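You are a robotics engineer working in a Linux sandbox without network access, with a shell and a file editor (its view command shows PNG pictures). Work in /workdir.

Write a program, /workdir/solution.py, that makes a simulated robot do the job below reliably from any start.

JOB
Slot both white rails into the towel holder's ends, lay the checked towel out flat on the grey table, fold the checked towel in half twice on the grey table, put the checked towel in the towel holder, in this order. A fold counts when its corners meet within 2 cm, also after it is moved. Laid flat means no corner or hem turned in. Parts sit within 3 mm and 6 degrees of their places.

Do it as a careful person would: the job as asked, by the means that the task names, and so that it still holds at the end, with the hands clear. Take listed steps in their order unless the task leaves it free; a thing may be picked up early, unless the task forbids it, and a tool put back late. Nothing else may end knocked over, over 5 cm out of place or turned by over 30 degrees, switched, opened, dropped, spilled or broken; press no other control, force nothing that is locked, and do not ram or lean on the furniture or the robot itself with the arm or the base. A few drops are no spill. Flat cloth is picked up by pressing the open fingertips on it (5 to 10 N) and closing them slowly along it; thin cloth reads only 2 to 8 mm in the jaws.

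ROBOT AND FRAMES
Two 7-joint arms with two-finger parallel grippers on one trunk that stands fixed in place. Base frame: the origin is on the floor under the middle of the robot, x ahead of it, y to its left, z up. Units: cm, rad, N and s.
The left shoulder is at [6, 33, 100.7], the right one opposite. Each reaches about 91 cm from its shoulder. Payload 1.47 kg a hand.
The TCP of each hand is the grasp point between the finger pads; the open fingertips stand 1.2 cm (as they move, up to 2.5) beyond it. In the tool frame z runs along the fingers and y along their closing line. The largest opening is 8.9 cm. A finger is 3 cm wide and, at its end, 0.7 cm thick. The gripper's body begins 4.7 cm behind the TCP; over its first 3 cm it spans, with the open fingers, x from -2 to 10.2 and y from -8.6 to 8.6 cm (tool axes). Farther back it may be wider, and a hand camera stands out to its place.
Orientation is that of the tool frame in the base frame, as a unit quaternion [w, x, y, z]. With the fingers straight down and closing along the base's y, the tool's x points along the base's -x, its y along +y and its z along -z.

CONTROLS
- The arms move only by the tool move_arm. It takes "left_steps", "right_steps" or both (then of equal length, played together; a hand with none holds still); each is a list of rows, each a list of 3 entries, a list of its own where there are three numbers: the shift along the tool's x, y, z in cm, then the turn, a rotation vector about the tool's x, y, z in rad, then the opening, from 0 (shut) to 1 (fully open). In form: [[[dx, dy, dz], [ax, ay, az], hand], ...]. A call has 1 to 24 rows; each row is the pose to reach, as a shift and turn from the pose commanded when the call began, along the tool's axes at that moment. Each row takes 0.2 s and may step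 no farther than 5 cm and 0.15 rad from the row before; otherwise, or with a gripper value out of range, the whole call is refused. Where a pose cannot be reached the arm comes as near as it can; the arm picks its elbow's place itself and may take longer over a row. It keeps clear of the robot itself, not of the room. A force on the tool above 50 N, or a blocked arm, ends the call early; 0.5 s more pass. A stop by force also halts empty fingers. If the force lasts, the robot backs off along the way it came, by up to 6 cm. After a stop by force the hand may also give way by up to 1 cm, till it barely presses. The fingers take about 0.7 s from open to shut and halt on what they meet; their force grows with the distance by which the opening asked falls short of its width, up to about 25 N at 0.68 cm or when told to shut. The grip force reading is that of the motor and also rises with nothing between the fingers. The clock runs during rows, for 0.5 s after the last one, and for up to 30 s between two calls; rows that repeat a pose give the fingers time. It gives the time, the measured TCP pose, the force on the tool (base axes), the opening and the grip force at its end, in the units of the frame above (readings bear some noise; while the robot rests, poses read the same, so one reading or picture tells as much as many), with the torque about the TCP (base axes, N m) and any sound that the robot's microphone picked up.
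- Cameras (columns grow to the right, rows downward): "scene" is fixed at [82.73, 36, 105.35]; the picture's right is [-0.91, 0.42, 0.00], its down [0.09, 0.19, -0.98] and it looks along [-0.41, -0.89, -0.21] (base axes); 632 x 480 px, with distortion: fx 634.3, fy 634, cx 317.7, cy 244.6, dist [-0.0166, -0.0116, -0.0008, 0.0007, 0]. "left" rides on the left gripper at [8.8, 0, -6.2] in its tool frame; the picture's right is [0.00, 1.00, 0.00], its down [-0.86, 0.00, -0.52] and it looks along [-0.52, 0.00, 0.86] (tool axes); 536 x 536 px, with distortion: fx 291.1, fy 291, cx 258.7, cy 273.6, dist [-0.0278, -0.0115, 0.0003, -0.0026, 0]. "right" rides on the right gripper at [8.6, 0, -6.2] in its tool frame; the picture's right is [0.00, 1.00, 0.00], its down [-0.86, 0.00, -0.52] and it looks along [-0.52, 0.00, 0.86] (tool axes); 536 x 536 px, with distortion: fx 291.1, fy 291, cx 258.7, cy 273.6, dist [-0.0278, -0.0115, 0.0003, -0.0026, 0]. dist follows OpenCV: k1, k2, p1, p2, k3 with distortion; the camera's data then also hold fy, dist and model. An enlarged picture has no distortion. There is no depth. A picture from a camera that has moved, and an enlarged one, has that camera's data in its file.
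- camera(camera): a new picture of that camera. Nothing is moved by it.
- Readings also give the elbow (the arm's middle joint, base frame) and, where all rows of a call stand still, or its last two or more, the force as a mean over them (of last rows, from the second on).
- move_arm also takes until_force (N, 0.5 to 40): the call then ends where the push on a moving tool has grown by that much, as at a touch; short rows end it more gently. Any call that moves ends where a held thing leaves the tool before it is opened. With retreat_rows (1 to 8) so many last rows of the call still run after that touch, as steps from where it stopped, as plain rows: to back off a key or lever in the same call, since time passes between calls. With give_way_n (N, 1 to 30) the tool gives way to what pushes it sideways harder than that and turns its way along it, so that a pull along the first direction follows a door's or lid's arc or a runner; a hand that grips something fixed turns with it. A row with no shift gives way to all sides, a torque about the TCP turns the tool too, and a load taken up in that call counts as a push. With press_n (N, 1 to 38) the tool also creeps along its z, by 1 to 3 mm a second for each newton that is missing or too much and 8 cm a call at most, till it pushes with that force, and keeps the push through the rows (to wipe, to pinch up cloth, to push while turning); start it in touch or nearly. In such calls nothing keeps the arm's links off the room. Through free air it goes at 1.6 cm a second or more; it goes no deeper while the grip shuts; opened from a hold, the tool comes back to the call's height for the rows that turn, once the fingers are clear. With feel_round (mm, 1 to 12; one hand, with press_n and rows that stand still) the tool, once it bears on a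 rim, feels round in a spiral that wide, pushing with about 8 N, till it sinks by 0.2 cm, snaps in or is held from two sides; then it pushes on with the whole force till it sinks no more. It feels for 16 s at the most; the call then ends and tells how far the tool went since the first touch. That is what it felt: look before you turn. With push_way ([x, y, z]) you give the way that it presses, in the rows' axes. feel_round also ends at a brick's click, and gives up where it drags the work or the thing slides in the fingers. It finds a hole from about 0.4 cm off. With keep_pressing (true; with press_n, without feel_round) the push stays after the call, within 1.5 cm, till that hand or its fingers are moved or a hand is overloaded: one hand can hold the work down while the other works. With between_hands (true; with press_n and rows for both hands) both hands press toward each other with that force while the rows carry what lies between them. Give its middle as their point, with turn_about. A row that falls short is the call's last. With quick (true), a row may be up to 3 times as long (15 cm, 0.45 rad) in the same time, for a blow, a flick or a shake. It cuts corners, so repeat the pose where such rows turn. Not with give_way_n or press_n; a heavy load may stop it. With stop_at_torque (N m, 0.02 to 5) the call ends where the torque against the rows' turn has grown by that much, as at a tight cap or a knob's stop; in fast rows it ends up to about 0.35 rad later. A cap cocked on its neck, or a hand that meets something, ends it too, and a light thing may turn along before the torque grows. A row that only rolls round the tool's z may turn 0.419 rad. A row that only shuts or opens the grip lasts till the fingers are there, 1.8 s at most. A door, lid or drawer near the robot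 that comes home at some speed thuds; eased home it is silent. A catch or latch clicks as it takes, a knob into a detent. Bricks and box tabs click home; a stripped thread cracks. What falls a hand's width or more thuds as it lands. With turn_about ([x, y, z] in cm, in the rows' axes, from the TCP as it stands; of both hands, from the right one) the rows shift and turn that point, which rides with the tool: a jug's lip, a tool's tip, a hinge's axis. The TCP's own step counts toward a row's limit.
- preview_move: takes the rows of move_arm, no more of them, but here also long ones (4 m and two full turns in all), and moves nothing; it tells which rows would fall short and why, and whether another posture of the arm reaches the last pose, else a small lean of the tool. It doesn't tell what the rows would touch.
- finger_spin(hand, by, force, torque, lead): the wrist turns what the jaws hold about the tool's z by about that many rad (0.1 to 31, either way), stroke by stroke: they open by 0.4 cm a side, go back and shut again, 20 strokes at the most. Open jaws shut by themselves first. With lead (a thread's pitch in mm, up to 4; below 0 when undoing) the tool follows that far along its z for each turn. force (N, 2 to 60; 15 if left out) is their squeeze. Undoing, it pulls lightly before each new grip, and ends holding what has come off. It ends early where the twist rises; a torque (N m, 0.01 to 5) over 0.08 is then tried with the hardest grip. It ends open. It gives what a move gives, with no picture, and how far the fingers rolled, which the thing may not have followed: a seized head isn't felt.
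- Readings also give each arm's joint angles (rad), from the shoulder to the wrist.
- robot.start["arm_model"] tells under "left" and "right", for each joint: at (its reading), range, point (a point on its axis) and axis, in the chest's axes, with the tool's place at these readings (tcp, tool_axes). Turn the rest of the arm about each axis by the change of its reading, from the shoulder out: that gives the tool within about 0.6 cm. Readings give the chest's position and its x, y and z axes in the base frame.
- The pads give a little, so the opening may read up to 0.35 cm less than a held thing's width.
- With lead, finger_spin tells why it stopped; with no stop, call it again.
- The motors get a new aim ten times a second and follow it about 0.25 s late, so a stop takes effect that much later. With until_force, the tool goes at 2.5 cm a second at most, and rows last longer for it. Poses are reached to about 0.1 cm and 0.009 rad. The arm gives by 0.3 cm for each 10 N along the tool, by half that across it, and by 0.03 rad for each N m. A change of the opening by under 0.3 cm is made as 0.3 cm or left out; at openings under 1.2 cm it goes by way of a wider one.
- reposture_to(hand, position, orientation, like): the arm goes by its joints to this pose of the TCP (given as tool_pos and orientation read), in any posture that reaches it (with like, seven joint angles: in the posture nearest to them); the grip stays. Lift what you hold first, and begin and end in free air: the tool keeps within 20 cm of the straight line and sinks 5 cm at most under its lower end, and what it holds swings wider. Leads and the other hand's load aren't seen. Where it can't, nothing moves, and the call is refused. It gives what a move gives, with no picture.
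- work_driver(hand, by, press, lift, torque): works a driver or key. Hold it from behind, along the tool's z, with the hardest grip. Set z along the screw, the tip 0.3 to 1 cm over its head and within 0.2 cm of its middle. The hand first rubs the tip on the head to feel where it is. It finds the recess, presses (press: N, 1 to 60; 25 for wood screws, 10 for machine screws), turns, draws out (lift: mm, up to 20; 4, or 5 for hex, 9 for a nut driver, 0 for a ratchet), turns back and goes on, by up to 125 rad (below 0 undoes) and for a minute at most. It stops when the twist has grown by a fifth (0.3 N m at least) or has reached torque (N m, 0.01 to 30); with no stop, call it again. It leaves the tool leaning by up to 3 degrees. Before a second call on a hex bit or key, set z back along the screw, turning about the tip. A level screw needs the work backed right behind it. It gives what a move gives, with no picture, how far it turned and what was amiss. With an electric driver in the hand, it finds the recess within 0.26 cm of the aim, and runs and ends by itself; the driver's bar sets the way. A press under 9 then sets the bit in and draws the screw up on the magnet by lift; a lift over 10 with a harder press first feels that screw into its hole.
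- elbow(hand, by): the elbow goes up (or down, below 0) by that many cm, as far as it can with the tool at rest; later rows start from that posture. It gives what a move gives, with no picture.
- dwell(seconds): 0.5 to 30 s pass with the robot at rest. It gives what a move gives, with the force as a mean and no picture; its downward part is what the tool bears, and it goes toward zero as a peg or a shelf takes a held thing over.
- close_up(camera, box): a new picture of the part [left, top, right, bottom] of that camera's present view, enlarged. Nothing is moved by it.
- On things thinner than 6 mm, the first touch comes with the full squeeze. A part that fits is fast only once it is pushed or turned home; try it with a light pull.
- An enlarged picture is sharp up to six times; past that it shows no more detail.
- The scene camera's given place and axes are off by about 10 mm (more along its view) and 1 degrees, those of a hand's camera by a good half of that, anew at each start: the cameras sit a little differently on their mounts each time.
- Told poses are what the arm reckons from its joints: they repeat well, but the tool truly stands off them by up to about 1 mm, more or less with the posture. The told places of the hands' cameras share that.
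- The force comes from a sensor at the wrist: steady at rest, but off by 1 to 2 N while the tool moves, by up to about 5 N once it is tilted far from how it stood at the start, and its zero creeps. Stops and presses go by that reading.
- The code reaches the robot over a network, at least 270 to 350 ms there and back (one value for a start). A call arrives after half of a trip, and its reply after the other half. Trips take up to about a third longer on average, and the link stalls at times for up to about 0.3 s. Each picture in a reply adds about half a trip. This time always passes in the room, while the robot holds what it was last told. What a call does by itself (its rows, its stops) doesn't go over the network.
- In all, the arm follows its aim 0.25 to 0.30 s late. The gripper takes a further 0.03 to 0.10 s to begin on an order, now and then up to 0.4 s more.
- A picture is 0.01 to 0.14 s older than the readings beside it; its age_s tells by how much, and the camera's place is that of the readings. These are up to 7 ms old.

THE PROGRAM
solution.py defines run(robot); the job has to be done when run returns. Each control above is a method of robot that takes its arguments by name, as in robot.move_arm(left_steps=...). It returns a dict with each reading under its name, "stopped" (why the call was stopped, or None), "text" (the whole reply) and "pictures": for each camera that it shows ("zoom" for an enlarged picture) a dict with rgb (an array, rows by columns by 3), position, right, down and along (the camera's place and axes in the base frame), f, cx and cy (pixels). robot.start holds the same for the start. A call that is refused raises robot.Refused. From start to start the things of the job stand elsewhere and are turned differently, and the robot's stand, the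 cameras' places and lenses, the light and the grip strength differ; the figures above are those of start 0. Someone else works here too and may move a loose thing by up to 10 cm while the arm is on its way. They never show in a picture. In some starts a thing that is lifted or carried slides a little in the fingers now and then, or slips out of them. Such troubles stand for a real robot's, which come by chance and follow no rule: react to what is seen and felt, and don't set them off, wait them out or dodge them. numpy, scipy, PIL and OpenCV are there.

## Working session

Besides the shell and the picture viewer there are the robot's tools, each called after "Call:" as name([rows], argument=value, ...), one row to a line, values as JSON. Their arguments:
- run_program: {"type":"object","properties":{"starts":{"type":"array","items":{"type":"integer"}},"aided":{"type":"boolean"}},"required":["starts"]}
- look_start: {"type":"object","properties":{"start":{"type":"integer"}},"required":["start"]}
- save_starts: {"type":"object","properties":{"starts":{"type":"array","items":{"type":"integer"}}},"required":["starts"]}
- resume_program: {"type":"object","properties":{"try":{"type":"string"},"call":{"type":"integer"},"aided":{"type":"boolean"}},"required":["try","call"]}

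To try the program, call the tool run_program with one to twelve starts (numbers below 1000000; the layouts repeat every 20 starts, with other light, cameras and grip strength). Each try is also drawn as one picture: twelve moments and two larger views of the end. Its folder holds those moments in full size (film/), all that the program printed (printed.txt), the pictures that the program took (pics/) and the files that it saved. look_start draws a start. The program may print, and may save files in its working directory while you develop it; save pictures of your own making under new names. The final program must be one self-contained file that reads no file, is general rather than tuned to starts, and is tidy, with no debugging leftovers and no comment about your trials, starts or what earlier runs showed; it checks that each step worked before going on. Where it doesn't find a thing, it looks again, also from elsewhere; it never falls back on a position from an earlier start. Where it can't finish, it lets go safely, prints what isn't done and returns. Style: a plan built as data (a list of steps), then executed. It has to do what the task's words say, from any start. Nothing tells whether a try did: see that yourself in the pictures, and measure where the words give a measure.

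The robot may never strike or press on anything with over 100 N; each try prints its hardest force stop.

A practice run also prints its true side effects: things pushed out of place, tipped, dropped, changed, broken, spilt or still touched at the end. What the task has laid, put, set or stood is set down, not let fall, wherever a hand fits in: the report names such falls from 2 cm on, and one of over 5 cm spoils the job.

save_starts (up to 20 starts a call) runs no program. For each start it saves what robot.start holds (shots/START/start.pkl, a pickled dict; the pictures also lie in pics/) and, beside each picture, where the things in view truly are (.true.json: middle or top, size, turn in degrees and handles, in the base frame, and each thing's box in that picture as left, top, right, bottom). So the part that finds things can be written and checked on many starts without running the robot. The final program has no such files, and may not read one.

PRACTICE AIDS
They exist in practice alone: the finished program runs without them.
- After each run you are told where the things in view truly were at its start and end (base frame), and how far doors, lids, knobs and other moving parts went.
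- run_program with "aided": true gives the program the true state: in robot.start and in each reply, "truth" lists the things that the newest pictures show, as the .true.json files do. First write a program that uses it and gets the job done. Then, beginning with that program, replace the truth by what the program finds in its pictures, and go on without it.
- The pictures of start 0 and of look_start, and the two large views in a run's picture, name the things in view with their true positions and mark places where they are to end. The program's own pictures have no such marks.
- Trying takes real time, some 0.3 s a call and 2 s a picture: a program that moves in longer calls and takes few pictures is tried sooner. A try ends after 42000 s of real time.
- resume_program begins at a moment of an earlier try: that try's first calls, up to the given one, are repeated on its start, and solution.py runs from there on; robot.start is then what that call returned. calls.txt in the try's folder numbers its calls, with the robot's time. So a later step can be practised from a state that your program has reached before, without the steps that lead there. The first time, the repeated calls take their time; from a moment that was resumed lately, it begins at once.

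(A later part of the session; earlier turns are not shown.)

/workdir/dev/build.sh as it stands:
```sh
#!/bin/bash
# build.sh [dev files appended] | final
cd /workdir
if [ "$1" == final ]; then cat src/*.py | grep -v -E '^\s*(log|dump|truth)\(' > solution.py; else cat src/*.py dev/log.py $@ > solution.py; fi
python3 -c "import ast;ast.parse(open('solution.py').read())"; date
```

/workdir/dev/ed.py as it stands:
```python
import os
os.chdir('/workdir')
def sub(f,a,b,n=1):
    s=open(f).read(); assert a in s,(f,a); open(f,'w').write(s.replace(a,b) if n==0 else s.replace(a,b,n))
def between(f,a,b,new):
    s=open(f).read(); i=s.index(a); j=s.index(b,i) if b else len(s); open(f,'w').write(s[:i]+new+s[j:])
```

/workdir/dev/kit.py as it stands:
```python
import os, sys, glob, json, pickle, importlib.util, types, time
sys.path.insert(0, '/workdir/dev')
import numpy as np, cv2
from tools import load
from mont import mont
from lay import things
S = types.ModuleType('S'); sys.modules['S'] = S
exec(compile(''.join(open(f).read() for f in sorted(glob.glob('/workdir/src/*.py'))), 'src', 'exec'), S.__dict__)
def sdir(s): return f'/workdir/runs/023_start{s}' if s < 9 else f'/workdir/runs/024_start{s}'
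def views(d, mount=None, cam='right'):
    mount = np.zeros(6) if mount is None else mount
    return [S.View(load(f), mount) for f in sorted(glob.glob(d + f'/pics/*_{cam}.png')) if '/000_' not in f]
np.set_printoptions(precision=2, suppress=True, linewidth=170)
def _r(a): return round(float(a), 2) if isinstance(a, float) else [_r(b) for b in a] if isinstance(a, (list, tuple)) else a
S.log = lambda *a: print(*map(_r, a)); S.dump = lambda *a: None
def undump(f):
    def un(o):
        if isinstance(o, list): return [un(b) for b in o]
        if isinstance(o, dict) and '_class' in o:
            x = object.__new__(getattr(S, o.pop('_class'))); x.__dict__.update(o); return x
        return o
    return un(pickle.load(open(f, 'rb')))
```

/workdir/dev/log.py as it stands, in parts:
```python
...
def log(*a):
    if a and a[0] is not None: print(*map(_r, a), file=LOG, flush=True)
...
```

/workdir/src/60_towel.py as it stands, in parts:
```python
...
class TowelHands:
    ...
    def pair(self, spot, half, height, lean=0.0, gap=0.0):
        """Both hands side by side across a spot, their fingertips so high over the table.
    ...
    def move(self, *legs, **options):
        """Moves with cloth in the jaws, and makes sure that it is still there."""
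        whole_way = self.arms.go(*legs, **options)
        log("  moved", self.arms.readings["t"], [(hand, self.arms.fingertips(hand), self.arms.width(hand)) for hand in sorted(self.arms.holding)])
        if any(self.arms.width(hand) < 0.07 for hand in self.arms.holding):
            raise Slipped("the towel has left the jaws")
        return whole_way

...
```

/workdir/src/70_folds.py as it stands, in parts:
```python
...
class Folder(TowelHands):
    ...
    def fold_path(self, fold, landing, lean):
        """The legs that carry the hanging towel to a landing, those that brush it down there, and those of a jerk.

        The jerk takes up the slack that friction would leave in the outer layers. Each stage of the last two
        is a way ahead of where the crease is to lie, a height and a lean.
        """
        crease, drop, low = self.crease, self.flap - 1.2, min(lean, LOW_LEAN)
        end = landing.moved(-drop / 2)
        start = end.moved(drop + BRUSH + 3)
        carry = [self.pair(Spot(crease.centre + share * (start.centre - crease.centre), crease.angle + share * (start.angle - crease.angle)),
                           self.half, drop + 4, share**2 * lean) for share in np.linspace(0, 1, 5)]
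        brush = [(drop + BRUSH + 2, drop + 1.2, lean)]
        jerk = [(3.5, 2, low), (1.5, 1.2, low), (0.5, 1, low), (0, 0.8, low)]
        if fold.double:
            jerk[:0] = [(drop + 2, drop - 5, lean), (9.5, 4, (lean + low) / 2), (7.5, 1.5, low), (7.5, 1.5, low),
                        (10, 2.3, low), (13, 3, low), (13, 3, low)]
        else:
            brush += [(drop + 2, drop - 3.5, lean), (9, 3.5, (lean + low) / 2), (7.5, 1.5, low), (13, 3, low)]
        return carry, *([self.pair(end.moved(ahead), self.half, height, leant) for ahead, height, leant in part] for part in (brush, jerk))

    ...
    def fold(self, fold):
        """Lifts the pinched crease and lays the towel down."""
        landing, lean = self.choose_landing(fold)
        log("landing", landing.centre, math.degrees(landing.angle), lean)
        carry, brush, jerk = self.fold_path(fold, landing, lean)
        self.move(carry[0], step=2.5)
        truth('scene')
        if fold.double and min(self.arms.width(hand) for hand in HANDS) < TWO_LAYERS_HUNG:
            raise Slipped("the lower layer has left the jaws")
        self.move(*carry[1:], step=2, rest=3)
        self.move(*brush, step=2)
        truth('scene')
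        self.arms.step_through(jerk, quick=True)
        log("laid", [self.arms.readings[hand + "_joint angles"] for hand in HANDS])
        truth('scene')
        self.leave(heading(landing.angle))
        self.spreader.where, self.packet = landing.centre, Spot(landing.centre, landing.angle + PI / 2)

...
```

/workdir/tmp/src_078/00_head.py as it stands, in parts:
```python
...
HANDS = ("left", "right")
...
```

Call:
run_program(starts=[220,223,233,221,230,231], aided=true)

```text
start 220: the program ran to its end; ended at 106 s after 39 calls; force stops 0; side effects: none; picture: runs/079_start220/film.png
truly, at the start (base frame, cm): towel holder middle [51.0, -52.3, 76.5], turned -93.0 degrees; white rail middle [51.2, -48.7, 76.9], turned -3.0 degrees; white rail middle [50.8, -55.9, 76.9], turned -3.0 degrees; checked towel middle [56.0, -15.2, 76.3], its own corners [[46.2, -16.8, 74.1], [52.9, -24.6, 74.9], [69.2, -6.7, 74.1], [50.2, -18.6, 78.7]], 18% lying open; grey table top [68.5, -28.0, 74.0], turned 90.0 degrees; towel holder top [51.0, -52.3, 74.8], turned -93.0 degrees
truly, at the end (base frame, cm): towel holder middle [51.0, -52.3, 76.5], turned -93.0 degrees; white rail middle [51.2, -48.7, 76.9], turned -3.0 degrees; white rail middle [50.8, -55.9, 76.9], turned -3.0 degrees; checked towel middle [54.0, -15.3, 76.2], its own corners [[45.1, -14.7, 74.1], [44.5, -24.7, 74.9], [68.2, -9.1, 74.1], [47.7, -17.5, 77.7]], 19% lying open; grey table top [68.5, -28.0, 74.0], turned 90.0 degrees; towel holder top [51.0, -52.3, 74.8], turned -93.0 degrees; laundry tub middle [60.1, 22.3, 78.2], turned -87.0 degrees

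start 223: the program ran to its end; ended at 104 s after 39 calls; force stops 0; side effects: none; picture: runs/079_start223/film.png
truly, at the start (base frame, cm): towel holder middle [49.5, -47.7, 76.5], turned 12.0 degrees; white rail middle [46.0, -48.4, 76.9], turned 102.0 degrees; white rail middle [53.0, -46.9, 76.9], turned 102.0 degrees; checked towel middle [46.0, -10.1, 76.3], its own corners [[36.2, -11.8, 74.1], [42.9, -19.6, 74.9], [59.2, -1.7, 74.1], [40.2, -13.6, 78.7]], 18% lying open; grey table top [58.5, -23.0, 74.0], turned 90.0 degrees; towel holder top [49.5, -47.7, 74.8], turned 12.0 degrees; laundry tub middle [49.3, 24.9, 78.2], turned -104.0 degrees
truly, at the end (base frame, cm): towel holder middle [49.5, -47.7, 76.5], turned 12.0 degrees; white rail middle [46.0, -48.4, 76.9], turned 102.0 degrees; white rail middle [53.0, -46.9, 76.9], turned 102.0 degrees; checked towel middle [46.0, -10.1, 76.3], its own corners [[36.2, -11.8, 74.1], [42.9, -19.6, 74.9], [59.2, -1.7, 74.1], [40.2, -13.6, 78.7]], 18% lying open; grey table top [58.5, -23.0, 74.0], turned 90.0 degrees; towel holder top [49.5, -47.7, 74.8], turned 12.0 degrees; laundry tub middle [49.3, 24.9, 78.2], turned -104.0 degrees

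start 233: the program ran to its end; ended at 84 s after 34 calls; force stops 0; side effects: none; picture: runs/079_start233/film.png
truly, at the start (base frame, cm): towel holder middle [47.0, -60.3, 76.5], turned 171.0 degrees; white rail middle [50.6, -60.9, 76.9], turned -99.0 degrees; white rail middle [43.5, -59.7, 76.9], turned -99.0 degrees; checked towel middle [46.0, -25.1, 76.3], its own corners [[36.2, -26.8, 74.1], [42.9, -34.6, 74.9], [59.2, -16.7, 74.1], [40.2, -28.6, 78.7]], 18% lying open; grey table top [58.5, -38.0, 74.0], turned 90.0 degrees; towel holder top [47.0, -60.3, 74.8], turned 171.0 degrees; laundry tub middle [54.3, 8.7, 78.2], turned -79.0 degrees
truly, at the end (base frame, cm): towel holder middle [47.0, -60.3, 76.5], turned 171.0 degrees; white rail middle [50.6, -60.9, 76.9], turned -99.0 degrees; white rail middle [43.5, -59.7, 76.9], turned -99.0 degrees; checked towel middle [46.0, -25.1, 76.3], its own corners [[36.2, -26.8, 74.1], [42.9, -34.6, 74.9], [59.2, -16.7, 74.1], [40.2, -28.6, 78.7]], 18% lying open; grey table top [58.5, -38.0, 74.0], turned 90.0 degrees; towel holder top [47.0, -60.3, 74.8], turned 171.0 degrees; laundry tub middle [54.3, 8.7, 78.2], turned -79.0 degrees
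OutOfReach('right hand out of reach, approached as far as the arm can: row 1 (row 1: joint 2, 5 at its end (1 is at the shoulder); short by 5.9 cm and 0.017 rad)')

start 221: the program ran to its end; ended at 107 s after 39 calls; force stops 0; side effects: none; picture: runs/079_start221/film.png
truly, at the start (base frame, cm): towel holder middle [42.1, -55.4, 76.5], turned 78.0 degrees; white rail middle [41.3, -58.9, 76.9], turned 168.0 degrees; white rail middle [42.8, -51.9, 76.9], turned 168.0 degrees; checked towel middle [46.0, -20.2, 76.3], its own corners [[36.2, -21.8, 74.1], [42.9, -29.6, 74.9], [59.2, -11.7, 74.1], [40.2, -23.6, 78.7]], 18% lying open; grey table top [58.5, -33.0, 74.0], turned 90.0 degrees; towel holder top [42.1, -55.4, 74.8], turned 78.0 degrees; laundry tub middle [48.2, 17.4, 78.2], turned -79.0 degrees
truly, at the end (base frame, cm): towel holder middle [42.1, -55.4, 76.5], turned 78.0 degrees; white rail middle [41.3, -58.9, 76.9], turned 168.0 degrees; white rail middle [42.8, -51.9, 76.9], turned 168.0 degrees; checked towel middle [45.9, -20.2, 76.3], its own corners [[36.3, -21.7, 74.1], [40.5, -30.4, 74.8], [59.2, -11.7, 74.1], [40.2, -23.7, 78.5]], 18% lying open; grey table top [58.5, -33.0, 74.0], turned 90.0 degrees; laundry tub middle [48.2, 17.4, 78.2], turned -79.0 degrees

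start 230: the program ran to its end; ended at 99 s after 38 calls; force stops 0; side effects: none; picture: runs/079_start230/film.png
truly, at the start (base frame, cm): towel holder middle [56.7, -55.3, 76.5], turned -102.0 degrees; white rail middle [57.5, -51.8, 76.9], turned -12.0 degrees; white rail middle [56.0, -58.8, 76.9], turned -12.0 degrees; checked towel middle [51.0, -20.2, 76.3], its own corners [[41.2, -21.8, 74.1], [47.9, -29.6, 74.9], [64.2, -11.7, 74.1], [45.2, -23.6, 78.7]], 18% lying open; grey table top [63.5, -33.0, 74.0], turned 90.0 degrees; towel holder top [56.7, -55.3, 74.8], turned -102.0 degrees; laundry tub middle [76.2, 19.5, 78.2], turned -111.0 degrees
truly, at the end (base frame, cm): towel holder middle [56.7, -55.3, 76.5], turned -102.0 degrees; white rail middle [57.5, -51.8, 76.9], turned -12.0 degrees; white rail middle [56.0, -58.8, 76.9], turned -12.0 degrees; checked towel middle [43.3, -19.4, 75.6], its own corners [[36.9, -22.5, 74.1], [43.1, -30.5, 75.1], [57.3, -13.4, 74.1], [35.8, -20.9, 77.8]], 18% lying open; grey table top [63.5, -33.0, 74.0], turned 90.0 degrees; laundry tub middle [76.2, 19.5, 78.2], turned -111.0 degrees

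start 231: the program ran to its end; ended at 104 s after 39 calls; force stops 0; side effects: none; picture: runs/079_start231/film.png
truly, at the start (base frame, cm): towel holder middle [55.1, -57.5, 76.5], turned 88.0 degrees; white rail middle [54.9, -61.1, 76.9], turned 178.0 degrees; white rail middle [55.2, -53.9, 76.9], turned 178.0 degrees; checked towel middle [56.0, -20.2, 76.3], its own corners [[46.2, -21.8, 74.1], [52.9, -29.6, 74.9], [69.2, -11.7, 74.1], [50.2, -23.6, 78.7]], 18% lying open; grey table top [68.5, -33.0, 74.0], turned 90.0 degrees; towel holder top [55.1, -57.5, 74.8], turned 88.0 degrees
truly, at the end (base frame, cm): towel holder middle [55.1, -57.5, 76.5], turned 88.0 degrees; white rail middle [54.9, -61.1, 76.9], turned 178.0 degrees; white rail middle [55.2, -53.9, 76.9], turned 178.0 degrees; checked towel middle [49.0, -20.3, 75.6], its own corners [[40.9, -21.4, 74.1], [45.3, -30.6, 75.3], [65.1, -14.5, 74.1], [42.3, -23.0, 77.2]], 20% lying open; grey table top [68.5, -33.0, 74.0], turned 90.0 degrees; towel holder top [55.1, -57.5, 74.8], turned 88.0 degrees; laundry tub middle [80.6, 14.4, 78.2], turned -82.0 degrees
```

```bash
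cd /workdir; for d in runs/079*; do echo == $d; grep -v "^spot\|moved" $d/log.txt | cut -c1-330; done
```

```text
== runs/079_start220
parked [[-0.2, -0.87, -0.01, 2.4, -0.01, 1.61, -0.21], [-0.53, -0.46, -0.48, 2.1, -0.21, 1.46, -0.94]]
crease [ 58.   -10.79] 4.0 skew 0.0
landing [ 50.   -13.79] 24.0 0.6
laid [[0.89, 0.41, 0.31, 2.2, -1.02, 0.89, 0.83], [-1.16, 0.37, 0.88, 2.91, -0.3, -0.47, 1.08]]
left [[0.79, 0.01, 0.35, 2.12, -0.69, 1.11, 0.34], [-2.18, 0.84, 2.11, 2.67, -0.9, 0.54, 1.75]]
REPOSTURE right 50.1 [ 21.19 -66.07 108.16] [-2.44, 1.29, 2.32, 1.98, -0.95, 2.09, -0.18]
   -> 55.0 [ 21.04 -65.99 107.96] [-0.26, -0.53, -0.66, 2.09, -0.32, 1.49, -0.83]
parked 55.0 [[0.4, -0.95, -0.33, 2.39, -0.28, 1.67, 0.17], [-0.26, -0.53, -0.66, 2.09, -0.32, 1.49, -0.83]]
looked 59.0 [50.15 -7.29 98.47] [-0.12, 0.37, 0.9, 1.64, -0.48, 1.48, 2.44]
crease [ 50.   -13.79] -66.0 skew 0.0
landing [ 56.   -11.79] 0.0 1.4
laid [[1.89, 0.87, -0.92, 2.34, 0.57, -0.1, 2.27], [-0.22, 0.19, 0.49, 2.59, -2.53, 0.43, 1.14]]
left [[2.25, 0.69, -1.53, 2.27, 0.38, 0.33, 2.15], [-1.14, -0.6, 1.08, 2.4, -1.94, -0.5, 0.7]]
SHORT 90.0 13 14 2.2 ['right hand out of reach, approached as far as the arm can: row 14 (row 14: joint 1 at its end (1 is at the shoulder); short by 2.0 cm and 0.07 rad)'] [[2.38, 0.94, -2.85, 2.4, 0.24, 1.66, -0.56], [-3.06, -0.38, 1.57, 1.66, -2.74, -1.49, 1.56]]
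REPOSTURE left 90.0 [ 27.88  37.9  107.97] [2.38, 0.94, -2.85, 2.4, 0.24, 1.66, -0.56]
   -> 94.8 [ 28.    37.97 108.03] [-0.2, -0.87, -0.01, 2.4, -0.01, 1.61, -0.21]
REPOSTURE right 94.8 [ 22.02 -64.4  107.72] [-3.06, -0.38, 1.57, 1.66, -2.74, -1.49, 1.56]
   -> 100.7 [ 21.   -66.01 107.98] [-0.29, -0.53, -0.65, 2.09, -0.31, 1.49, -0.84]
parked 100.7 [[-0.2, -0.87, -0.01, 2.4, -0.01, 1.61, -0.21], [-0.29, -0.53, -0.65, 2.09, -0.31, 1.49, -0.84]]
looked 105.0 [55.74 -4.97 98.64] [0.13, 0.56, 0.69, 1.32, -0.54, 1.57, 2.4]
== runs/079_start221
parked [[-0.19, -0.87, -0.02, 2.4, -0.01, 1.61, -0.21], [-0.76, -0.41, -0.3, 2.1, -0.13, 1.44, -1.02]]
crease [ 48.   -18.24] 0.0 skew 0.0
landing [ 48.   -17.24] 24.0 0.6
laid [[0.93, 0.48, 0.35, 2.09, -0.99, 0.97, 0.84], [-1.51, 0.42, 1.07, 2.95, -0.31, -0.4, 0.92]]
left [[0.82, 0.09, 0.41, 2.02, -0.7, 1.19, 0.39], [-1.63, -0.36, 1.06, 2.36, -2.04, -0.92, 3.06]]
REPOSTURE right 49.7 [ 21.07 -66.04 108.08] [-0.65, 0.15, -0.58, 1.56, -3.06, -1.46, 1.91]
   -> 55.3 [ 21.05 -66.   108.03] [-0.26, -0.54, -0.66, 2.09, -0.32, 1.49, -0.83]
parked 55.3 [[0.39, -0.96, -0.34, 2.39, -0.27, 1.67, 0.17], [-0.26, -0.54, -0.66, 2.09, -0.32, 1.49, -0.83]]
looked 59.2 [ 47.96 -10.59  98.53] [-0.33, 0.22, 1.01, 1.81, -0.4, 1.4, 2.37]
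crease [ 48.   -17.24] -66.0 skew 0.0
landing [ 56.   -18.24] 0.0 1.4
laid [[1.93, 0.99, -0.96, 2.15, 0.48, 0.07, 2.43], [-0.35, 0.15, 0.45, 2.62, -2.83, 0.39, 1.3]]
left [[2.12, 0.75, -1.38, 2.07, 0.32, 0.43, 2.3], [-0.65, -0.27, 0.65, 2.33, -2.69, -0.29, 1.23]]
REPOSTURE left 90.7 [ 28.03  37.98 107.99] [2.39, 0.93, -2.85, 2.39, 0.24, 1.66, -0.56]
   -> 96.2 [ 27.99  37.94 108.03] [-0.2, -0.87, -0.01, 2.4, -0.01, 1.61, -0.21]
REPOSTURE right 96.2 [ 20.94 -65.97 107.82] [-0.58, 0.15, -0.65, 1.57, -3.05, -1.45, 1.9]
   -> 102.2 [ 20.99 -66.   108.05] [-0.27, -0.53, -0.66, 2.09, -0.31, 1.49, -0.83]
parked 102.2 [[-0.2, -0.87, -0.01, 2.4, -0.01, 1.61, -0.21], [-0.27, -0.53, -0.66, 2.09, -0.31, 1.49, -0.83]]
looked 106.4 [ 56.15 -11.72  98.27] [-0.0, 0.42, 0.64, 1.52, -0.47, 1.46, 2.28]
== runs/079_start223
parked [[-0.32, -0.87, 0.06, 2.4, 0.04, 1.61, -0.27], [-0.59, -0.45, -0.43, 2.1, -0.19, 1.45, -0.95]]
crease [47.   -7.66] 0.0 skew 0.0
landing [48.   -9.66] 12.0 0.6
laid [[0.69, 0.2, 0.36, 2.52, -1.29, 0.66, 0.81], [1.11, 0.4, -1.03, 3.08, -0.45, -0.84, 2.01]]
SHORT 49.0 2 4 3.84 ['right hand out of reach, approached as far as the arm can: row 3 (row 3: joint 7 at its end (1 is at the shoulder); short by 3.8 cm and 0.0 rad)'] [[0.69, -0.24, 0.34, 2.51, -0.72, 0.78, 0.17], [1.8, 0.87, -2.11, 2.85, -1.57, -0.98, 3.06]]
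left [[0.69, -0.24, 0.34, 2.51, -0.72, 0.78, 0.17], [1.8, 0.87, -2.11, 2.85, -1.57, -0.98, 3.06]]
SHORT 50.1 0 15 2.89 ['right hand out of reach, approached as far as the arm can: row 1 (row 1: joint 7 at its end (1 is at the shoulder); short by 2.9 cm and 0.0 rad)'] [[0.7, -0.27, 0.33, 2.49, -0.68, 0.82, 0.12], [1.75, 0.92, -2.09, 2.84, -1.56, -1.03, 3.06]]
REPOSTURE left 50.1 [34.69  2.64 94.43] [0.7, -0.27, 0.33, 2.49, -0.68, 0.82, 0.12]
   -> 52.2 [ 27.97  38.03 107.99] [-0.2, -0.87, -0.02, 2.4, -0.01, 1.61, -0.21]
REPOSTURE right 52.2 [ 39.54 -26.7   89.1 ] [1.75, 0.92, -2.09, 2.84, -1.56, -1.03, 3.06]
   -> 58.5 [ 20.93 -66.   108.01] [-0.27, -0.53, -0.66, 2.09, -0.32, 1.49, -0.83]
parked 58.5 [[-0.2, -0.87, -0.02, 2.4, -0.01, 1.61, -0.21], [-0.27, -0.53, -0.66, 2.09, -0.32, 1.49, -0.83]]
looked 62.9 [48.17 -3.14 98.39] [-0.08, 0.46, 1.0, 1.58, -0.55, 1.54, 2.57]
crease [48.   -9.66] -78.0 skew 0.0
landing [56.   -9.66] 0.0 1.4
laid [[1.87, 0.84, -0.94, 2.41, 0.38, -0.15, 2.42], [-0.32, 0.22, 0.64, 2.59, -2.44, 0.47, 1.06]]
left [[2.28, 0.61, -1.57, 2.32, 0.21, 0.28, 2.26], [-0.02, -0.34, 0.25, 2.67, -0.9, 0.11, -0.46]]
REPOSTURE left 93.0 [ 27.9   38.04 107.66] [2.37, 0.94, -2.84, 2.41, 0.25, 1.65, -0.57]
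   -> 98.3 [ 27.98  38.   107.99] [-0.2, -0.87, -0.01, 2.4, -0.01, 1.61, -0.21]
parked 98.3 [[-0.2, -0.87, -0.01, 2.4, -0.01, 1.61, -0.21], [-0.15, -0.56, -0.74, 2.08, -0.36, 1.51, -0.79]]
looked 103.0 [56.2  -3.14 98.31] [0.25, 0.6, 0.58, 1.23, -0.51, 1.59, 2.39]
== runs/079_start230
parked [[-0.21, -0.87, -0.01, 2.4, -0.01, 1.61, -0.21], [-0.76, -0.42, -0.3, 2.1, -0.13, 1.44, -1.02]]
crease [ 53.   -15.47] 4.0 skew -0.0
landing [ 51.   -11.47] 36.0 0.6
laid [[0.83, 0.51, 0.41, 2.04, -0.92, 1.06, 0.92], [-1.13, 0.5, 0.83, 2.68, -0.64, -0.26, 1.16]]
left [[0.72, 0.12, 0.47, 1.98, -0.66, 1.29, 0.52], [-1.93, 0.72, 1.93, 2.51, -0.67, 0.49, 1.4]]
REPOSTURE right 52.1 [ 21.02 -66.1  107.81] [-2.5, 1.26, 2.29, 2.0, -0.92, 2.03, -0.22]
   -> 56.6 [ 20.99 -66.02 107.93] [-0.26, -0.53, -0.67, 2.09, -0.32, 1.49, -0.83]
parked 56.6 [[0.34, -0.94, -0.3, 2.39, -0.25, 1.66, 0.13], [-0.26, -0.53, -0.67, 2.09, -0.32, 1.49, -0.83]]
looked 60.9 [51.05 -4.92 98.12] [-0.02, 0.47, 0.86, 1.53, -0.53, 1.53, 2.48]
crease [ 51.   -11.47] -54.0 skew 0.0
landing [ 56.   -10.47] 0.0 1.4
laid [[1.88, 0.85, -0.95, 2.4, 0.34, -0.15, 2.46], [-0.28, 0.2, 0.58, 2.59, -2.46, 0.46, 1.09]]
left [[2.27, 0.61, -1.56, 2.31, 0.21, 0.28, 2.27], [-0.01, -0.35, 0.23, 2.68, -0.89, 0.1, -0.48]]
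REPOSTURE left 89.5 [ 27.94  37.93 107.97] [2.4, 0.93, -2.85, 2.39, 0.23, 1.66, -0.54]
   -> 94.3 [ 27.99  38.01 108.01] [-0.23, -0.87, 0.0, 2.4, 0.01, 1.61, -0.23]
parked 94.3 [[-0.23, -0.87, 0.0, 2.4, 0.01, 1.61, -0.23], [-0.16, -0.57, -0.73, 2.08, -0.37, 1.51, -0.78]]
looked 98.8 [56.02 -3.83 98.76] [0.22, 0.58, 0.59, 1.26, -0.5, 1.59, 2.38]
== runs/079_start231
parked [[-0.42, -0.88, 0.11, 2.4, 0.08, 1.61, -0.34], [-0.54, -0.45, -0.47, 2.1, -0.2, 1.46, -0.94]]
crease [ 58.   -19.64] 4.0 skew 0.0
landing [ 52.   -12.64] 36.0 0.6
laid [[0.71, 0.59, 0.56, 1.97, -1.0, 1.15, 0.95], [-1.22, 0.56, 0.96, 2.67, -0.33, -0.21, 0.86]]
left [[0.57, 0.2, 0.64, 1.91, -0.71, 1.34, 0.54], [-1.99, 0.59, 1.96, 2.5, -0.39, 0.42, 1.17]]
REPOSTURE right 50.7 [ 20.86 -66.03 107.79] [-2.59, 1.16, 2.27, 2.01, -0.85, 1.94, -0.28]
   -> 55.2 [ 20.95 -65.99 107.92] [-0.26, -0.53, -0.67, 2.09, -0.32, 1.49, -0.83]
parked 55.2 [[0.18, -0.9, -0.23, 2.4, -0.18, 1.63, 0.03], [-0.26, -0.53, -0.67, 2.09, -0.32, 1.49, -0.83]]
looked 59.4 [52.18 -6.15 98.37] [-0.01, 0.45, 0.81, 1.53, -0.52, 1.52, 2.44]
crease [ 52.   -12.64] -54.0 skew 0.0
landing [ 55.   -12.64] 0.0 1.4
laid [[1.93, 0.88, -0.96, 2.36, 0.38, -0.08, 2.48], [-0.31, 0.16, 0.57, 2.63, -2.54, 0.44, 1.15]]
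left [[2.27, 0.64, -1.53, 2.27, 0.22, 0.33, 2.31], [-1.04, -0.56, 1.0, 2.41, -2.05, -0.46, 0.77]]
SHORT 88.8 13 14 2.2 ['right hand out of reach, approached as far as the arm can: row 14 (row 14: joint 1 at its end (1 is at the shoulder); short by 1.9 cm and 0.07 rad)'] [[2.39, 0.93, -2.85, 2.4, 0.24, 1.66, -0.56], [-3.07, -0.36, 1.59, 1.66, -2.75, -1.48, 1.57]]
REPOSTURE left 88.8 [ 27.97  37.94 107.92] [2.39, 0.93, -2.85, 2.4, 0.24, 1.66, -0.56]
   -> 93.8 [ 28.05  37.99 107.96] [-0.2, -0.87, -0.01, 2.4, -0.01, 1.61, -0.21]
REPOSTURE right 93.8 [ 21.96 -64.47 107.69] [-3.06, -0.36, 1.58, 1.66, -2.75, -1.48, 1.57]
   -> 98.5 [ 21.01 -65.97 107.93] [-0.27, -0.53, -0.66, 2.09, -0.32, 1.49, -0.83]
parked 98.5 [[-0.2, -0.87, -0.01, 2.4, -0.01, 1.61, -0.21], [-0.27, -0.53, -0.66, 2.09, -0.32, 1.49, -0.83]]
looked 102.9 [55.22 -6.15 98.7 ] [0.08, 0.52, 0.7, 1.39, -0.53, 1.55, 2.4]
== runs/079_start233
parked [[-0.08, -0.87, -0.08, 2.4, -0.06, 1.61, -0.14], [-0.86, -0.41, -0.23, 2.1, -0.09, 1.44, -1.05]]
crease [ 46.  -22.7] 0.0 skew 0.0
landing [ 45.  -21.7] 0.0 0.6
laid [[1.0, 0.33, 0.13, 2.31, -1.27, 0.61, 0.67], [-0.48, -0.27, 0.5, 3.01, 2.71, 0.26, -1.08]]
SHORT 46.0 2 4 0.59 ["right hand out of reach, approached as far as the arm can: row 3 (row 3: the arm would meet the robot's body; short by 0.6 cm and 0.0 rad)"] [[1.01, 0.25, 0.17, 2.35, -1.18, 0.64, 0.61], [-0.27, -0.44, 0.38, 3.08, 2.56, 0.15, -0.84]]
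SHORT 47.0 0 1 1.6 ["right hand out of reach, approached as far as the arm can: row 1 (row 1: the arm would meet the robot's body; short by 1.6 cm and 0.0 rad)"] [[1.01, 0.22, 0.18, 2.36, -1.15, 0.66, 0.59], [-0.27, -0.43, 0.38, 3.08, 2.56, 0.15, -0.85]]
left [[0.92, -0.06, 0.18, 2.23, -0.74, 0.82, 0.02], [0.67, -0.68, -0.44, 2.66, 2.4, -0.63, -0.84]]
SHORT 52.1 12 14 2.68 ['right hand out of reach, approached as far as the arm can: row 13 (row 13: joint 6, 7 at its end (1 is at the shoulder); short by 2.2 cm and 0.105 rad)'] [[0.55, -1.01, -0.33, 2.45, -0.3, 1.62, 0.21], [0.93, -0.9, -1.11, 1.85, 2.36, -1.65, -3.06]]
REPOSTURE left 52.1 [ 28.58  34.58 107.12] [0.55, -1.01, -0.33, 2.45, -0.3, 1.62, 0.21]
   -> 54.0 [ 28.08  38.02 107.99] [-0.23, -0.86, 0.0, 2.4, 0.0, 1.61, -0.23]
REPOSTURE right 54.0 [ 23.27 -61.9  106.56] [0.93, -0.9, -1.11, 1.85, 2.36, -1.65, -3.06]
   -> 59.8 [ 21.   -65.95 107.92] [-0.28, -0.53, -0.65, 2.09, -0.31, 1.49, -0.84]
parked 59.8 [[-0.23, -0.86, 0.0, 2.4, 0.0, 1.61, -0.23], [-0.28, -0.53, -0.65, 2.09, -0.31, 1.49, -0.84]]
looked 63.6 [ 45.19 -15.19  98.68] [-0.56, -0.08, 1.08, 2.02, -0.17, 1.29, 2.13]
crease [ 45.  -21.7] -90.0 skew 0.0
landing [ 57.  -24.7] 4.0 1.4
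SHORT 83.8 0 11 5.97 ['right hand out of reach, approached as far as the arm can: row 1 (row 1: joint 2, 5 at its end (1 is at the shoulder); short by 5.9 cm and 0.017 rad)'] [[1.74, 1.79, -1.45, 1.57, 0.48, 0.22, 2.92], [-1.46, 2.05, 1.48, 2.13, -3.05, 0.67, -0.54]]
TROUBLE OutOfReach('right hand out of reach, approached as far as the arm can: row 1 (row 1: joint 2, 5 at its end (1 is at the shoulder); short by 5.9 cm and 0.017 rad)')
```

```bash
cd /workdir; grep "^spot\|landing" runs/079_start233/log.txt | cut -c1-200; cat dev/maps.py | head -40; cat dev/k1.py
```

```text
spot [ 46.  -22.7] 0.0 51.0 [1.58, 1.58, 1.0] [76. 62.]
spot [ 45.  -21.7] 0.0 23.1 [2.0, 1.5, 2.0] [73. 31. 33. 27. 74. 62.]
spot [ 41.  -21.7] 0.0 27.89 [2.0, 1.5, 2.0] [71. 27. 31. 23. 70. 58.]
spot [ 49.  -21.7] 0.0 29.18 [2.0, 1.5, 2.0] [76. 35. 36. 31. 77. 66.]
spot [ 42.  -21.7] -8.0 34.26 [2.0, 1.5, 2.0] [72. 29. 35. 26. 75. 57.]
spot [ 53.  -20.7] 4.0 40.75 [1.5, 1.5, 1.5] [78. 39. 37. 34. 78. 71.]
spot [ 38.  -21.7] -8.0 41.14 [2.0, 2.5, 2.5] [70. 25. 33. 22. 71. 53.]
spot [ 37.  -21.7] 0.0 41.57 [2.0, 2.5, 2.0] [68. 24. 29. 19. 67. 54.]
spot [ 48.  -22.7] -8.0 43.03 [2.0, 1.41, 2.0] [77. 34. 38. 32. 80. 63.]
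spot [ 46.  -21.7] 8.0 45.66 [1.5, 0.5, 1.5] [73. 32. 30. 27. 71. 65.]
spot [ 58.  -19.7] 8.0 50.71 [1.5, 1.5, 1.5] [80. 44. 40. 38. 81. 77.]
spot [ 53.  -22.7] -4.0 52.08 [2.0, 1.5, 2.06] [80. 39. 39. 36. 83. 69.]
spot [ 42.  -21.7] 8.0 52.75 [1.0, 1.0, 1.0] [70. 28. 28. 23. 68. 61.]
landing [ 45.  -21.7] 0.0 0.6
spot [ 57.  -24.7] 4.0 30.4 [3.5, 2.0, 1.5] [84. 72. 64. 44. 55.]
spot [ 61.  -23.7] 8.0 32.99 [4.61, 2.5, 1.8] [86. 76. 66. 48. 59.]
spot [ 53.  -24.7] 4.0 33.31 [2.92, 2.5, 1.5] [81. 68. 62. 40. 52.]
spot [ 52.  -25.7] -4.0 36.74 [2.5, 3.16, 1.41] [83. 65. 62. 37. 51.]
spot [ 61.  -25.7] 0.0 38.83 [3.5, 2.55, 2.0] [89. 75. 68. 47. 59.]
spot [ 56.  -25.7] -4.0 39.96 [3.0, 3.5, 1.0] [87. 69. 64. 41. 54.]
spot [ 65.  -22.7] 8.0 43.96 [6.18, 4.0, 1.5] [89. 80. 68. 52. 62.]
spot [ 48.  -25.7] -4.0 48.89 [2.0, 3.0, 1.5] [80. 61. 59. 33. 47.]
spot [ 65.  -25.7] 0.0 52.47 [4.0, 3.35, 2.0] [93. 79. 71. 51. 63.]
spot [ 57.  -22.7] 12.0 55.25 [4.61, 1.5, 0.5] [80. 73. 63. 45. 55.]
spot [ 59.  -27.7] -8.0 55.48 [2.0, 3.0, 1.5] [92. 72. 68. 44. 58.]
spot [ 63.  -22.7] 16.0 56.15 [5.22, 1.58, 1.0] [84. 79. 67. 52. 61.]
landing [ 57.  -24.7] 4.0 1.4
"""top maps with lane/landing/gate: python3 maps.py layout..."""
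from kit import *
import math, json
S.log=lambda *a:None
RUNS="059_start200 059_start201 059_start202 059_start203 056_start164 057_start185 059_start206 059_start207 059_start208 059_start209 057_start190 059_start211 057_start192 059_start213 059_start214 057_start195 056_start177 053_start158 057_start199".split()
def un(o):
    if isinstance(o,list): return [un(b) for b in o]
    if isinstance(o,dict) and '_class' in o:
        x=object.__new__(getattr(S,o['_class'])); x.__dict__.update({k:un(v) for k,v in o.items() if k!='_class'}); return x
    return o
def load(k):
    run=[r for r in RUNS if int(r.split('start')[1])%20==k][0]
    st=pickle.load(open(sorted(glob.glob(f'/workdir/runs/{run}/state_*'))[-1],'rb'))
    return run,un(st[1]['holder']),un(st[2]['table'])
def px(p): p=np.asarray(p); return np.int32(np.stack([(50-p[...,1])*3,(105-p[...,0])*3],-1))
def base(k,table,holder):
    g=np.moveaxis(np.indices((300,400)),0,-1); pts=np.stack([105-g[...,0]/3,50-g[...,1]/3],-1)
    im=np.full((300,400,3),255,np.uint8)
    im[table.room(pts)<0]=(200,200,200); im[table.room(pts,'tall things')<0]=(120,120,220)
    for f in glob.glob(f'/workdir/shots/{k}/pics/*.true.json'):
        for t in json.load(open(f))['things']:
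            if t['name']=='laundry tub': cv2.polylines(im,[px(S.rectangle(t['centre'],math.radians(t['yaw']),*t['size'][:2]))],True,(0,0,160),1)
    cv2.polylines(im,[px(S.rectangle(holder.centre,holder.angle,34,23))],True,(0,80,160),2)
    cv2.putText(im,str(k),(5,20),0,.7,(0,0,0),2)
    return im
def poly(im,p,c): cv2.polylines(im,[px(p)],True,c,1)
if __name__=='__main__':
    ims=[]
    for k in map(int,sys.argv[1:]):
        run,holder,table=load(k); im=base(k,table,holder)
        lane=next(table.spots(*S.LANE)); poly(im,S.rectangle(lane.centre,lane.angle,47.5,33.3),(0,160,0))
        l=next(table.spots(*S.FIRST_FOLD.landing)); poly(im,S.rectangle(l.centre,l.angle,23.6,33.3),(255,0,0))
        l=next(table.spots(*S.SECOND_FOLD.landing)); poly(im,S.rectangle(l.centre,l.angle,16.6,23.6),(255,0,255))
        ims.append(im)
    while len(ims)%3: ims.append(ims[0]*0)
    cv2.imwrite('/workdir/tmp/m.png',np.vstack([np.hstack(ims[i:i+3]) for i in range(0,len(ims),3)]))
def run(robot):
    arms = Arms(robot); plan = make_plan(arms); fo = _ARMS[4]
    arms.go(PARKED)
    def why(*legs):
        frames = arms._frames(legs, 4.5)
        keep = np.unique(np.linspace(0, len(frames) - 1, ROWS_PER_CALL).round().astype(int))
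        try: r = arms.call("preview_move", **arms._rows([frames[i] for i in keep]))
        except Trouble as t: return 'R'
        if "every row is in reach" in r: return '.'
        t = r['text']; seen.add(t[:400]) if len(seen) < 12 else 0
        return ('M' if 'other arm' in t else 'J' if 'joint' in t else 'B' if 'body' in t or 'itself' in t else 'x')
    seen = set()
    angles = range(-70, 71, 10)
    for x, y in itertools.product((46, 54), (-24, -16, -8, 4)):
        row = ''
        for a in angles:
            L = Spot(np.array([x, y], float), math.radians(a))
            c = Spot(L.centre, L.angle - math.copysign(PI / 2, a + 15))
            row += why(fo.pair(c, 13.8, HOVER_Z + 12, 3 * PI / 2, 4.8), fo.pair(c, 9.8, HOVER_Z, 3 * PI / 2, 4.8), fo.pair(c, 9.8, TABLE_Z, 3 * PI / 2, 4.8), fo.pair(c, 9.8, TABLE_Z + 20, 3 * PI / 2, 4.8))
        log('fold2', x, y, row)
    fo.crease, fo.half, fo.flap, fo.turn = Spot(np.array([52., -10]), 0.0), 14.8, 23.2, PI / 2
    arms.go(fo.pair(fo.crease, 14.8, HOVER_Z + 12, PI / 2, 4.8))
    for x, y in itertools.product((46, 54), (-24, -16, -8, 4)):
        row = ''
        for a in angles:
            row += why(*sum(fo.fold_path(Spot(np.array([x, y], float), math.radians(a))), []))
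        log('fold1', x, y, row)
    for t in seen: log(t)
```

```bash
cd /workdir; cat > tmp/e3.py <<'EOF'
from ed import *
sub('src/70_folds.py','''                           self.half, drop + 4, share**2 * lean) for share in np.linspace(0, 1, 5)]
''','''                           self.half, drop + 4) for share in np.linspace(0, 1, 5)] + [self.pair(start, self.half, drop + 4, lean)]
''')
sub('src/70_folds.py','''        self.move(*brush, step=2)
''','''        self.move(*brush, step=2)
        log("hover", [self.arms.readings[hand + "_joint angles"] for hand in HANDS], [self.arms.readings[hand + "_elbow"] for hand in HANDS])
''')
EOF
PYTHONPATH=dev python3 tmp/e3.py; bash dev/build.sh dev/h23.py
```

```text
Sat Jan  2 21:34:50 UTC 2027
```

Call:
run_program(starts=[220,233,221,231,227,228], aided=true)

```text
start 220: the program ran to its end; ended at 104 s after 40 calls; force stops 0; side effects: none; picture: runs/080_start220/film.png
truly, at the start (base frame, cm): towel holder middle [51.0, -52.3, 76.5], turned -93.0 degrees; white rail middle [51.2, -48.7, 76.9], turned -3.0 degrees; white rail middle [50.8, -55.9, 76.9], turned -3.0 degrees; checked towel middle [56.0, -15.2, 76.3], its own corners [[46.2, -16.8, 74.1], [52.9, -24.6, 74.9], [69.2, -6.7, 74.1], [50.2, -18.6, 78.7]], 18% lying open; grey table top [68.5, -28.0, 74.0], turned 90.0 degrees; towel holder top [51.0, -52.3, 74.8], turned -93.0 degrees
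truly, at the end (base frame, cm): towel holder middle [51.0, -52.3, 76.5], turned -93.0 degrees; white rail middle [51.2, -48.7, 76.9], turned -3.0 degrees; white rail middle [50.8, -55.9, 76.9], turned -3.0 degrees; checked towel middle [53.8, -15.4, 76.2], its own corners [[44.8, -14.4, 74.1], [44.4, -24.3, 75.9], [68.1, -9.5, 74.1], [47.4, -17.4, 77.6]], 19% lying open; grey table top [68.5, -28.0, 74.0], turned 90.0 degrees; towel holder top [51.0, -52.3, 74.8], turned -93.0 degrees; laundry tub middle [60.1, 22.3, 78.2], turned -87.0 degrees

start 233: the program ran to its end; ended at 112 s after 41 calls; force stops 0; side effects: none; picture: runs/080_start233/film.png
truly, at the start (base frame, cm): towel holder middle [47.0, -60.3, 76.5], turned 171.0 degrees; white rail middle [50.6, -60.9, 76.9], turned -99.0 degrees; white rail middle [43.5, -59.7, 76.9], turned -99.0 degrees; checked towel middle [46.0, -25.1, 76.3], its own corners [[36.2, -26.8, 74.1], [42.9, -34.6, 74.9], [59.2, -16.7, 74.1], [40.2, -28.6, 78.7]], 18% lying open; grey table top [58.5, -38.0, 74.0], turned 90.0 degrees; towel holder top [47.0, -60.3, 74.8], turned 171.0 degrees; laundry tub middle [54.3, 8.7, 78.2], turned -79.0 degrees
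truly, at the end (base frame, cm): towel holder middle [47.0, -60.3, 76.5], turned 171.0 degrees; white rail middle [50.6, -60.9, 76.9], turned -99.0 degrees; white rail middle [43.5, -59.7, 76.9], turned -99.0 degrees; checked towel middle [46.0, -25.1, 76.3], its own corners [[36.2, -26.8, 74.1], [42.9, -34.6, 74.9], [59.2, -16.7, 74.1], [40.2, -28.6, 78.7]], 18% lying open; grey table top [58.5, -38.0, 74.0], turned 90.0 degrees; towel holder top [47.0, -60.3, 74.8], turned 171.0 degrees; laundry tub middle [54.3, 8.7, 78.2], turned -79.0 degrees

start 221: the program ran to its end; ended at 110 s after 41 calls; force stops 0; side effects: none; picture: runs/080_start221/film.png
truly, at the start (base frame, cm): towel holder middle [42.1, -55.4, 76.5], turned 78.0 degrees; white rail middle [41.3, -58.9, 76.9], turned 168.0 degrees; white rail middle [42.8, -51.9, 76.9], turned 168.0 degrees; checked towel middle [46.0, -20.2, 76.3], its own corners [[36.2, -21.8, 74.1], [42.9, -29.6, 74.9], [59.2, -11.7, 74.1], [40.2, -23.6, 78.7]], 18% lying open; grey table top [58.5, -33.0, 74.0], turned 90.0 degrees; towel holder top [42.1, -55.4, 74.8], turned 78.0 degrees; laundry tub middle [48.2, 17.4, 78.2], turned -79.0 degrees
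truly, at the end (base frame, cm): towel holder middle [42.1, -55.4, 76.5], turned 78.0 degrees; white rail middle [41.3, -58.9, 76.9], turned 168.0 degrees; white rail middle [42.8, -51.9, 76.9], turned 168.0 degrees; checked towel middle [46.0, -20.2, 76.3], its own corners [[36.2, -21.8, 74.1], [41.0, -29.9, 74.8], [59.2, -11.7, 74.1], [40.2, -23.7, 78.5]], 18% lying open; grey table top [58.5, -33.0, 74.0], turned 90.0 degrees; laundry tub middle [48.2, 17.4, 78.2], turned -79.0 degrees

start 231: the program ran to its end; ended at 110 s after 40 calls; force stops 0; side effects: none; picture: runs/080_start231/film.png
truly, at the start (base frame, cm): towel holder middle [55.1, -57.5, 76.5], turned 88.0 degrees; white rail middle [54.9, -61.1, 76.9], turned 178.0 degrees; white rail middle [55.2, -53.9, 76.9], turned 178.0 degrees; checked towel middle [56.0, -20.2, 76.3], its own corners [[46.2, -21.8, 74.1], [52.9, -29.6, 74.9], [69.2, -11.7, 74.1], [50.2, -23.6, 78.7]], 18% lying open; grey table top [68.5, -33.0, 74.0], turned 90.0 degrees; towel holder top [55.1, -57.5, 74.8], turned 88.0 degrees
truly, at the end (base frame, cm): towel holder middle [55.1, -57.5, 76.5], turned 88.0 degrees; white rail middle [54.9, -61.1, 76.9], turned 178.0 degrees; white rail middle [55.2, -53.9, 76.9], turned 178.0 degrees; checked towel middle [48.1, -20.1, 75.6], its own corners [[41.2, -22.0, 74.1], [45.5, -30.4, 75.3], [64.2, -14.4, 74.1], [40.8, -23.2, 77.8]], 20% lying open; grey table top [68.5, -33.0, 74.0], turned 90.0 degrees; towel holder top [55.1, -57.5, 74.8], turned 88.0 degrees; laundry tub middle [80.6, 14.4, 78.2], turned -82.0 degrees

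start 227: the program ran to its end; ended at 107 s after 39 calls; force stops 0; side effects: none; picture: runs/080_start227/film.png
truly, at the start (base frame, cm): towel holder middle [59.2, -48.1, 76.5], turned -143.0 degrees; white rail middle [62.1, -45.9, 76.9], turned -53.0 degrees; white rail middle [56.3, -50.2, 76.9], turned -53.0 degrees; checked towel middle [61.0, -10.1, 76.3], its own corners [[51.2, -11.8, 74.1], [57.9, -19.6, 74.9], [74.2, -1.7, 74.1], [55.2, -13.6, 78.7]], 18% lying open; grey table top [73.5, -23.0, 74.0], turned 90.0 degrees; towel holder top [59.2, -48.1, 74.8], turned -143.0 degrees
truly, at the end (base frame, cm): towel holder middle [59.2, -48.1, 76.5], turned -143.0 degrees; white rail middle [62.1, -45.9, 76.9], turned -53.0 degrees; white rail middle [56.3, -50.2, 76.9], turned -53.0 degrees; checked towel middle [52.9, -10.3, 75.7], its own corners [[45.0, -10.9, 74.1], [47.7, -20.5, 74.9], [68.4, -4.2, 74.1], [43.6, -11.5, 76.1]], 20% lying open; grey table top [73.5, -23.0, 74.0], turned 90.0 degrees; laundry tub middle [84.8, 24.3, 78.2], turned -78.0 degrees

start 228: the program ran to its end; ended at 108 s after 38 calls; force stops 0; side effects: none; picture: runs/080_start228/film.png
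truly, at the start (base frame, cm): towel holder middle [55.4, -29.6, 76.5], turned -128.0 degrees; white rail middle [57.6, -26.7, 76.9], turned -38.0 degrees; white rail middle [53.2, -32.5, 76.9], turned -38.0 degrees; checked towel middle [61.0, -0.2, 76.3], its own corners [[51.2, -1.8, 74.1], [57.9, -9.6, 74.9], [74.2, 8.3, 74.1], [55.2, -3.6, 78.7]], 18% lying open; grey table top [73.5, -13.0, 74.0], turned 90.0 degrees; towel holder top [55.4, -29.6, 74.8], turned -128.0 degrees
truly, at the end (base frame, cm): towel holder middle [55.4, -29.6, 76.5], turned -128.0 degrees; white rail middle [57.6, -26.7, 76.9], turned -38.0 degrees; white rail middle [53.2, -32.5, 76.9], turned -38.0 degrees; checked towel middle [47.8, -1.1, 75.5], its own corners [[43.6, -5.5, 74.1], [52.5, -10.5, 75.1], [58.2, 10.0, 74.1], [41.6, -3.3, 77.2]], 19% lying open; grey table top [73.5, -13.0, 74.0], turned 90.0 degrees; towel holder top [55.4, -29.6, 74.8], turned -128.0 degrees
```

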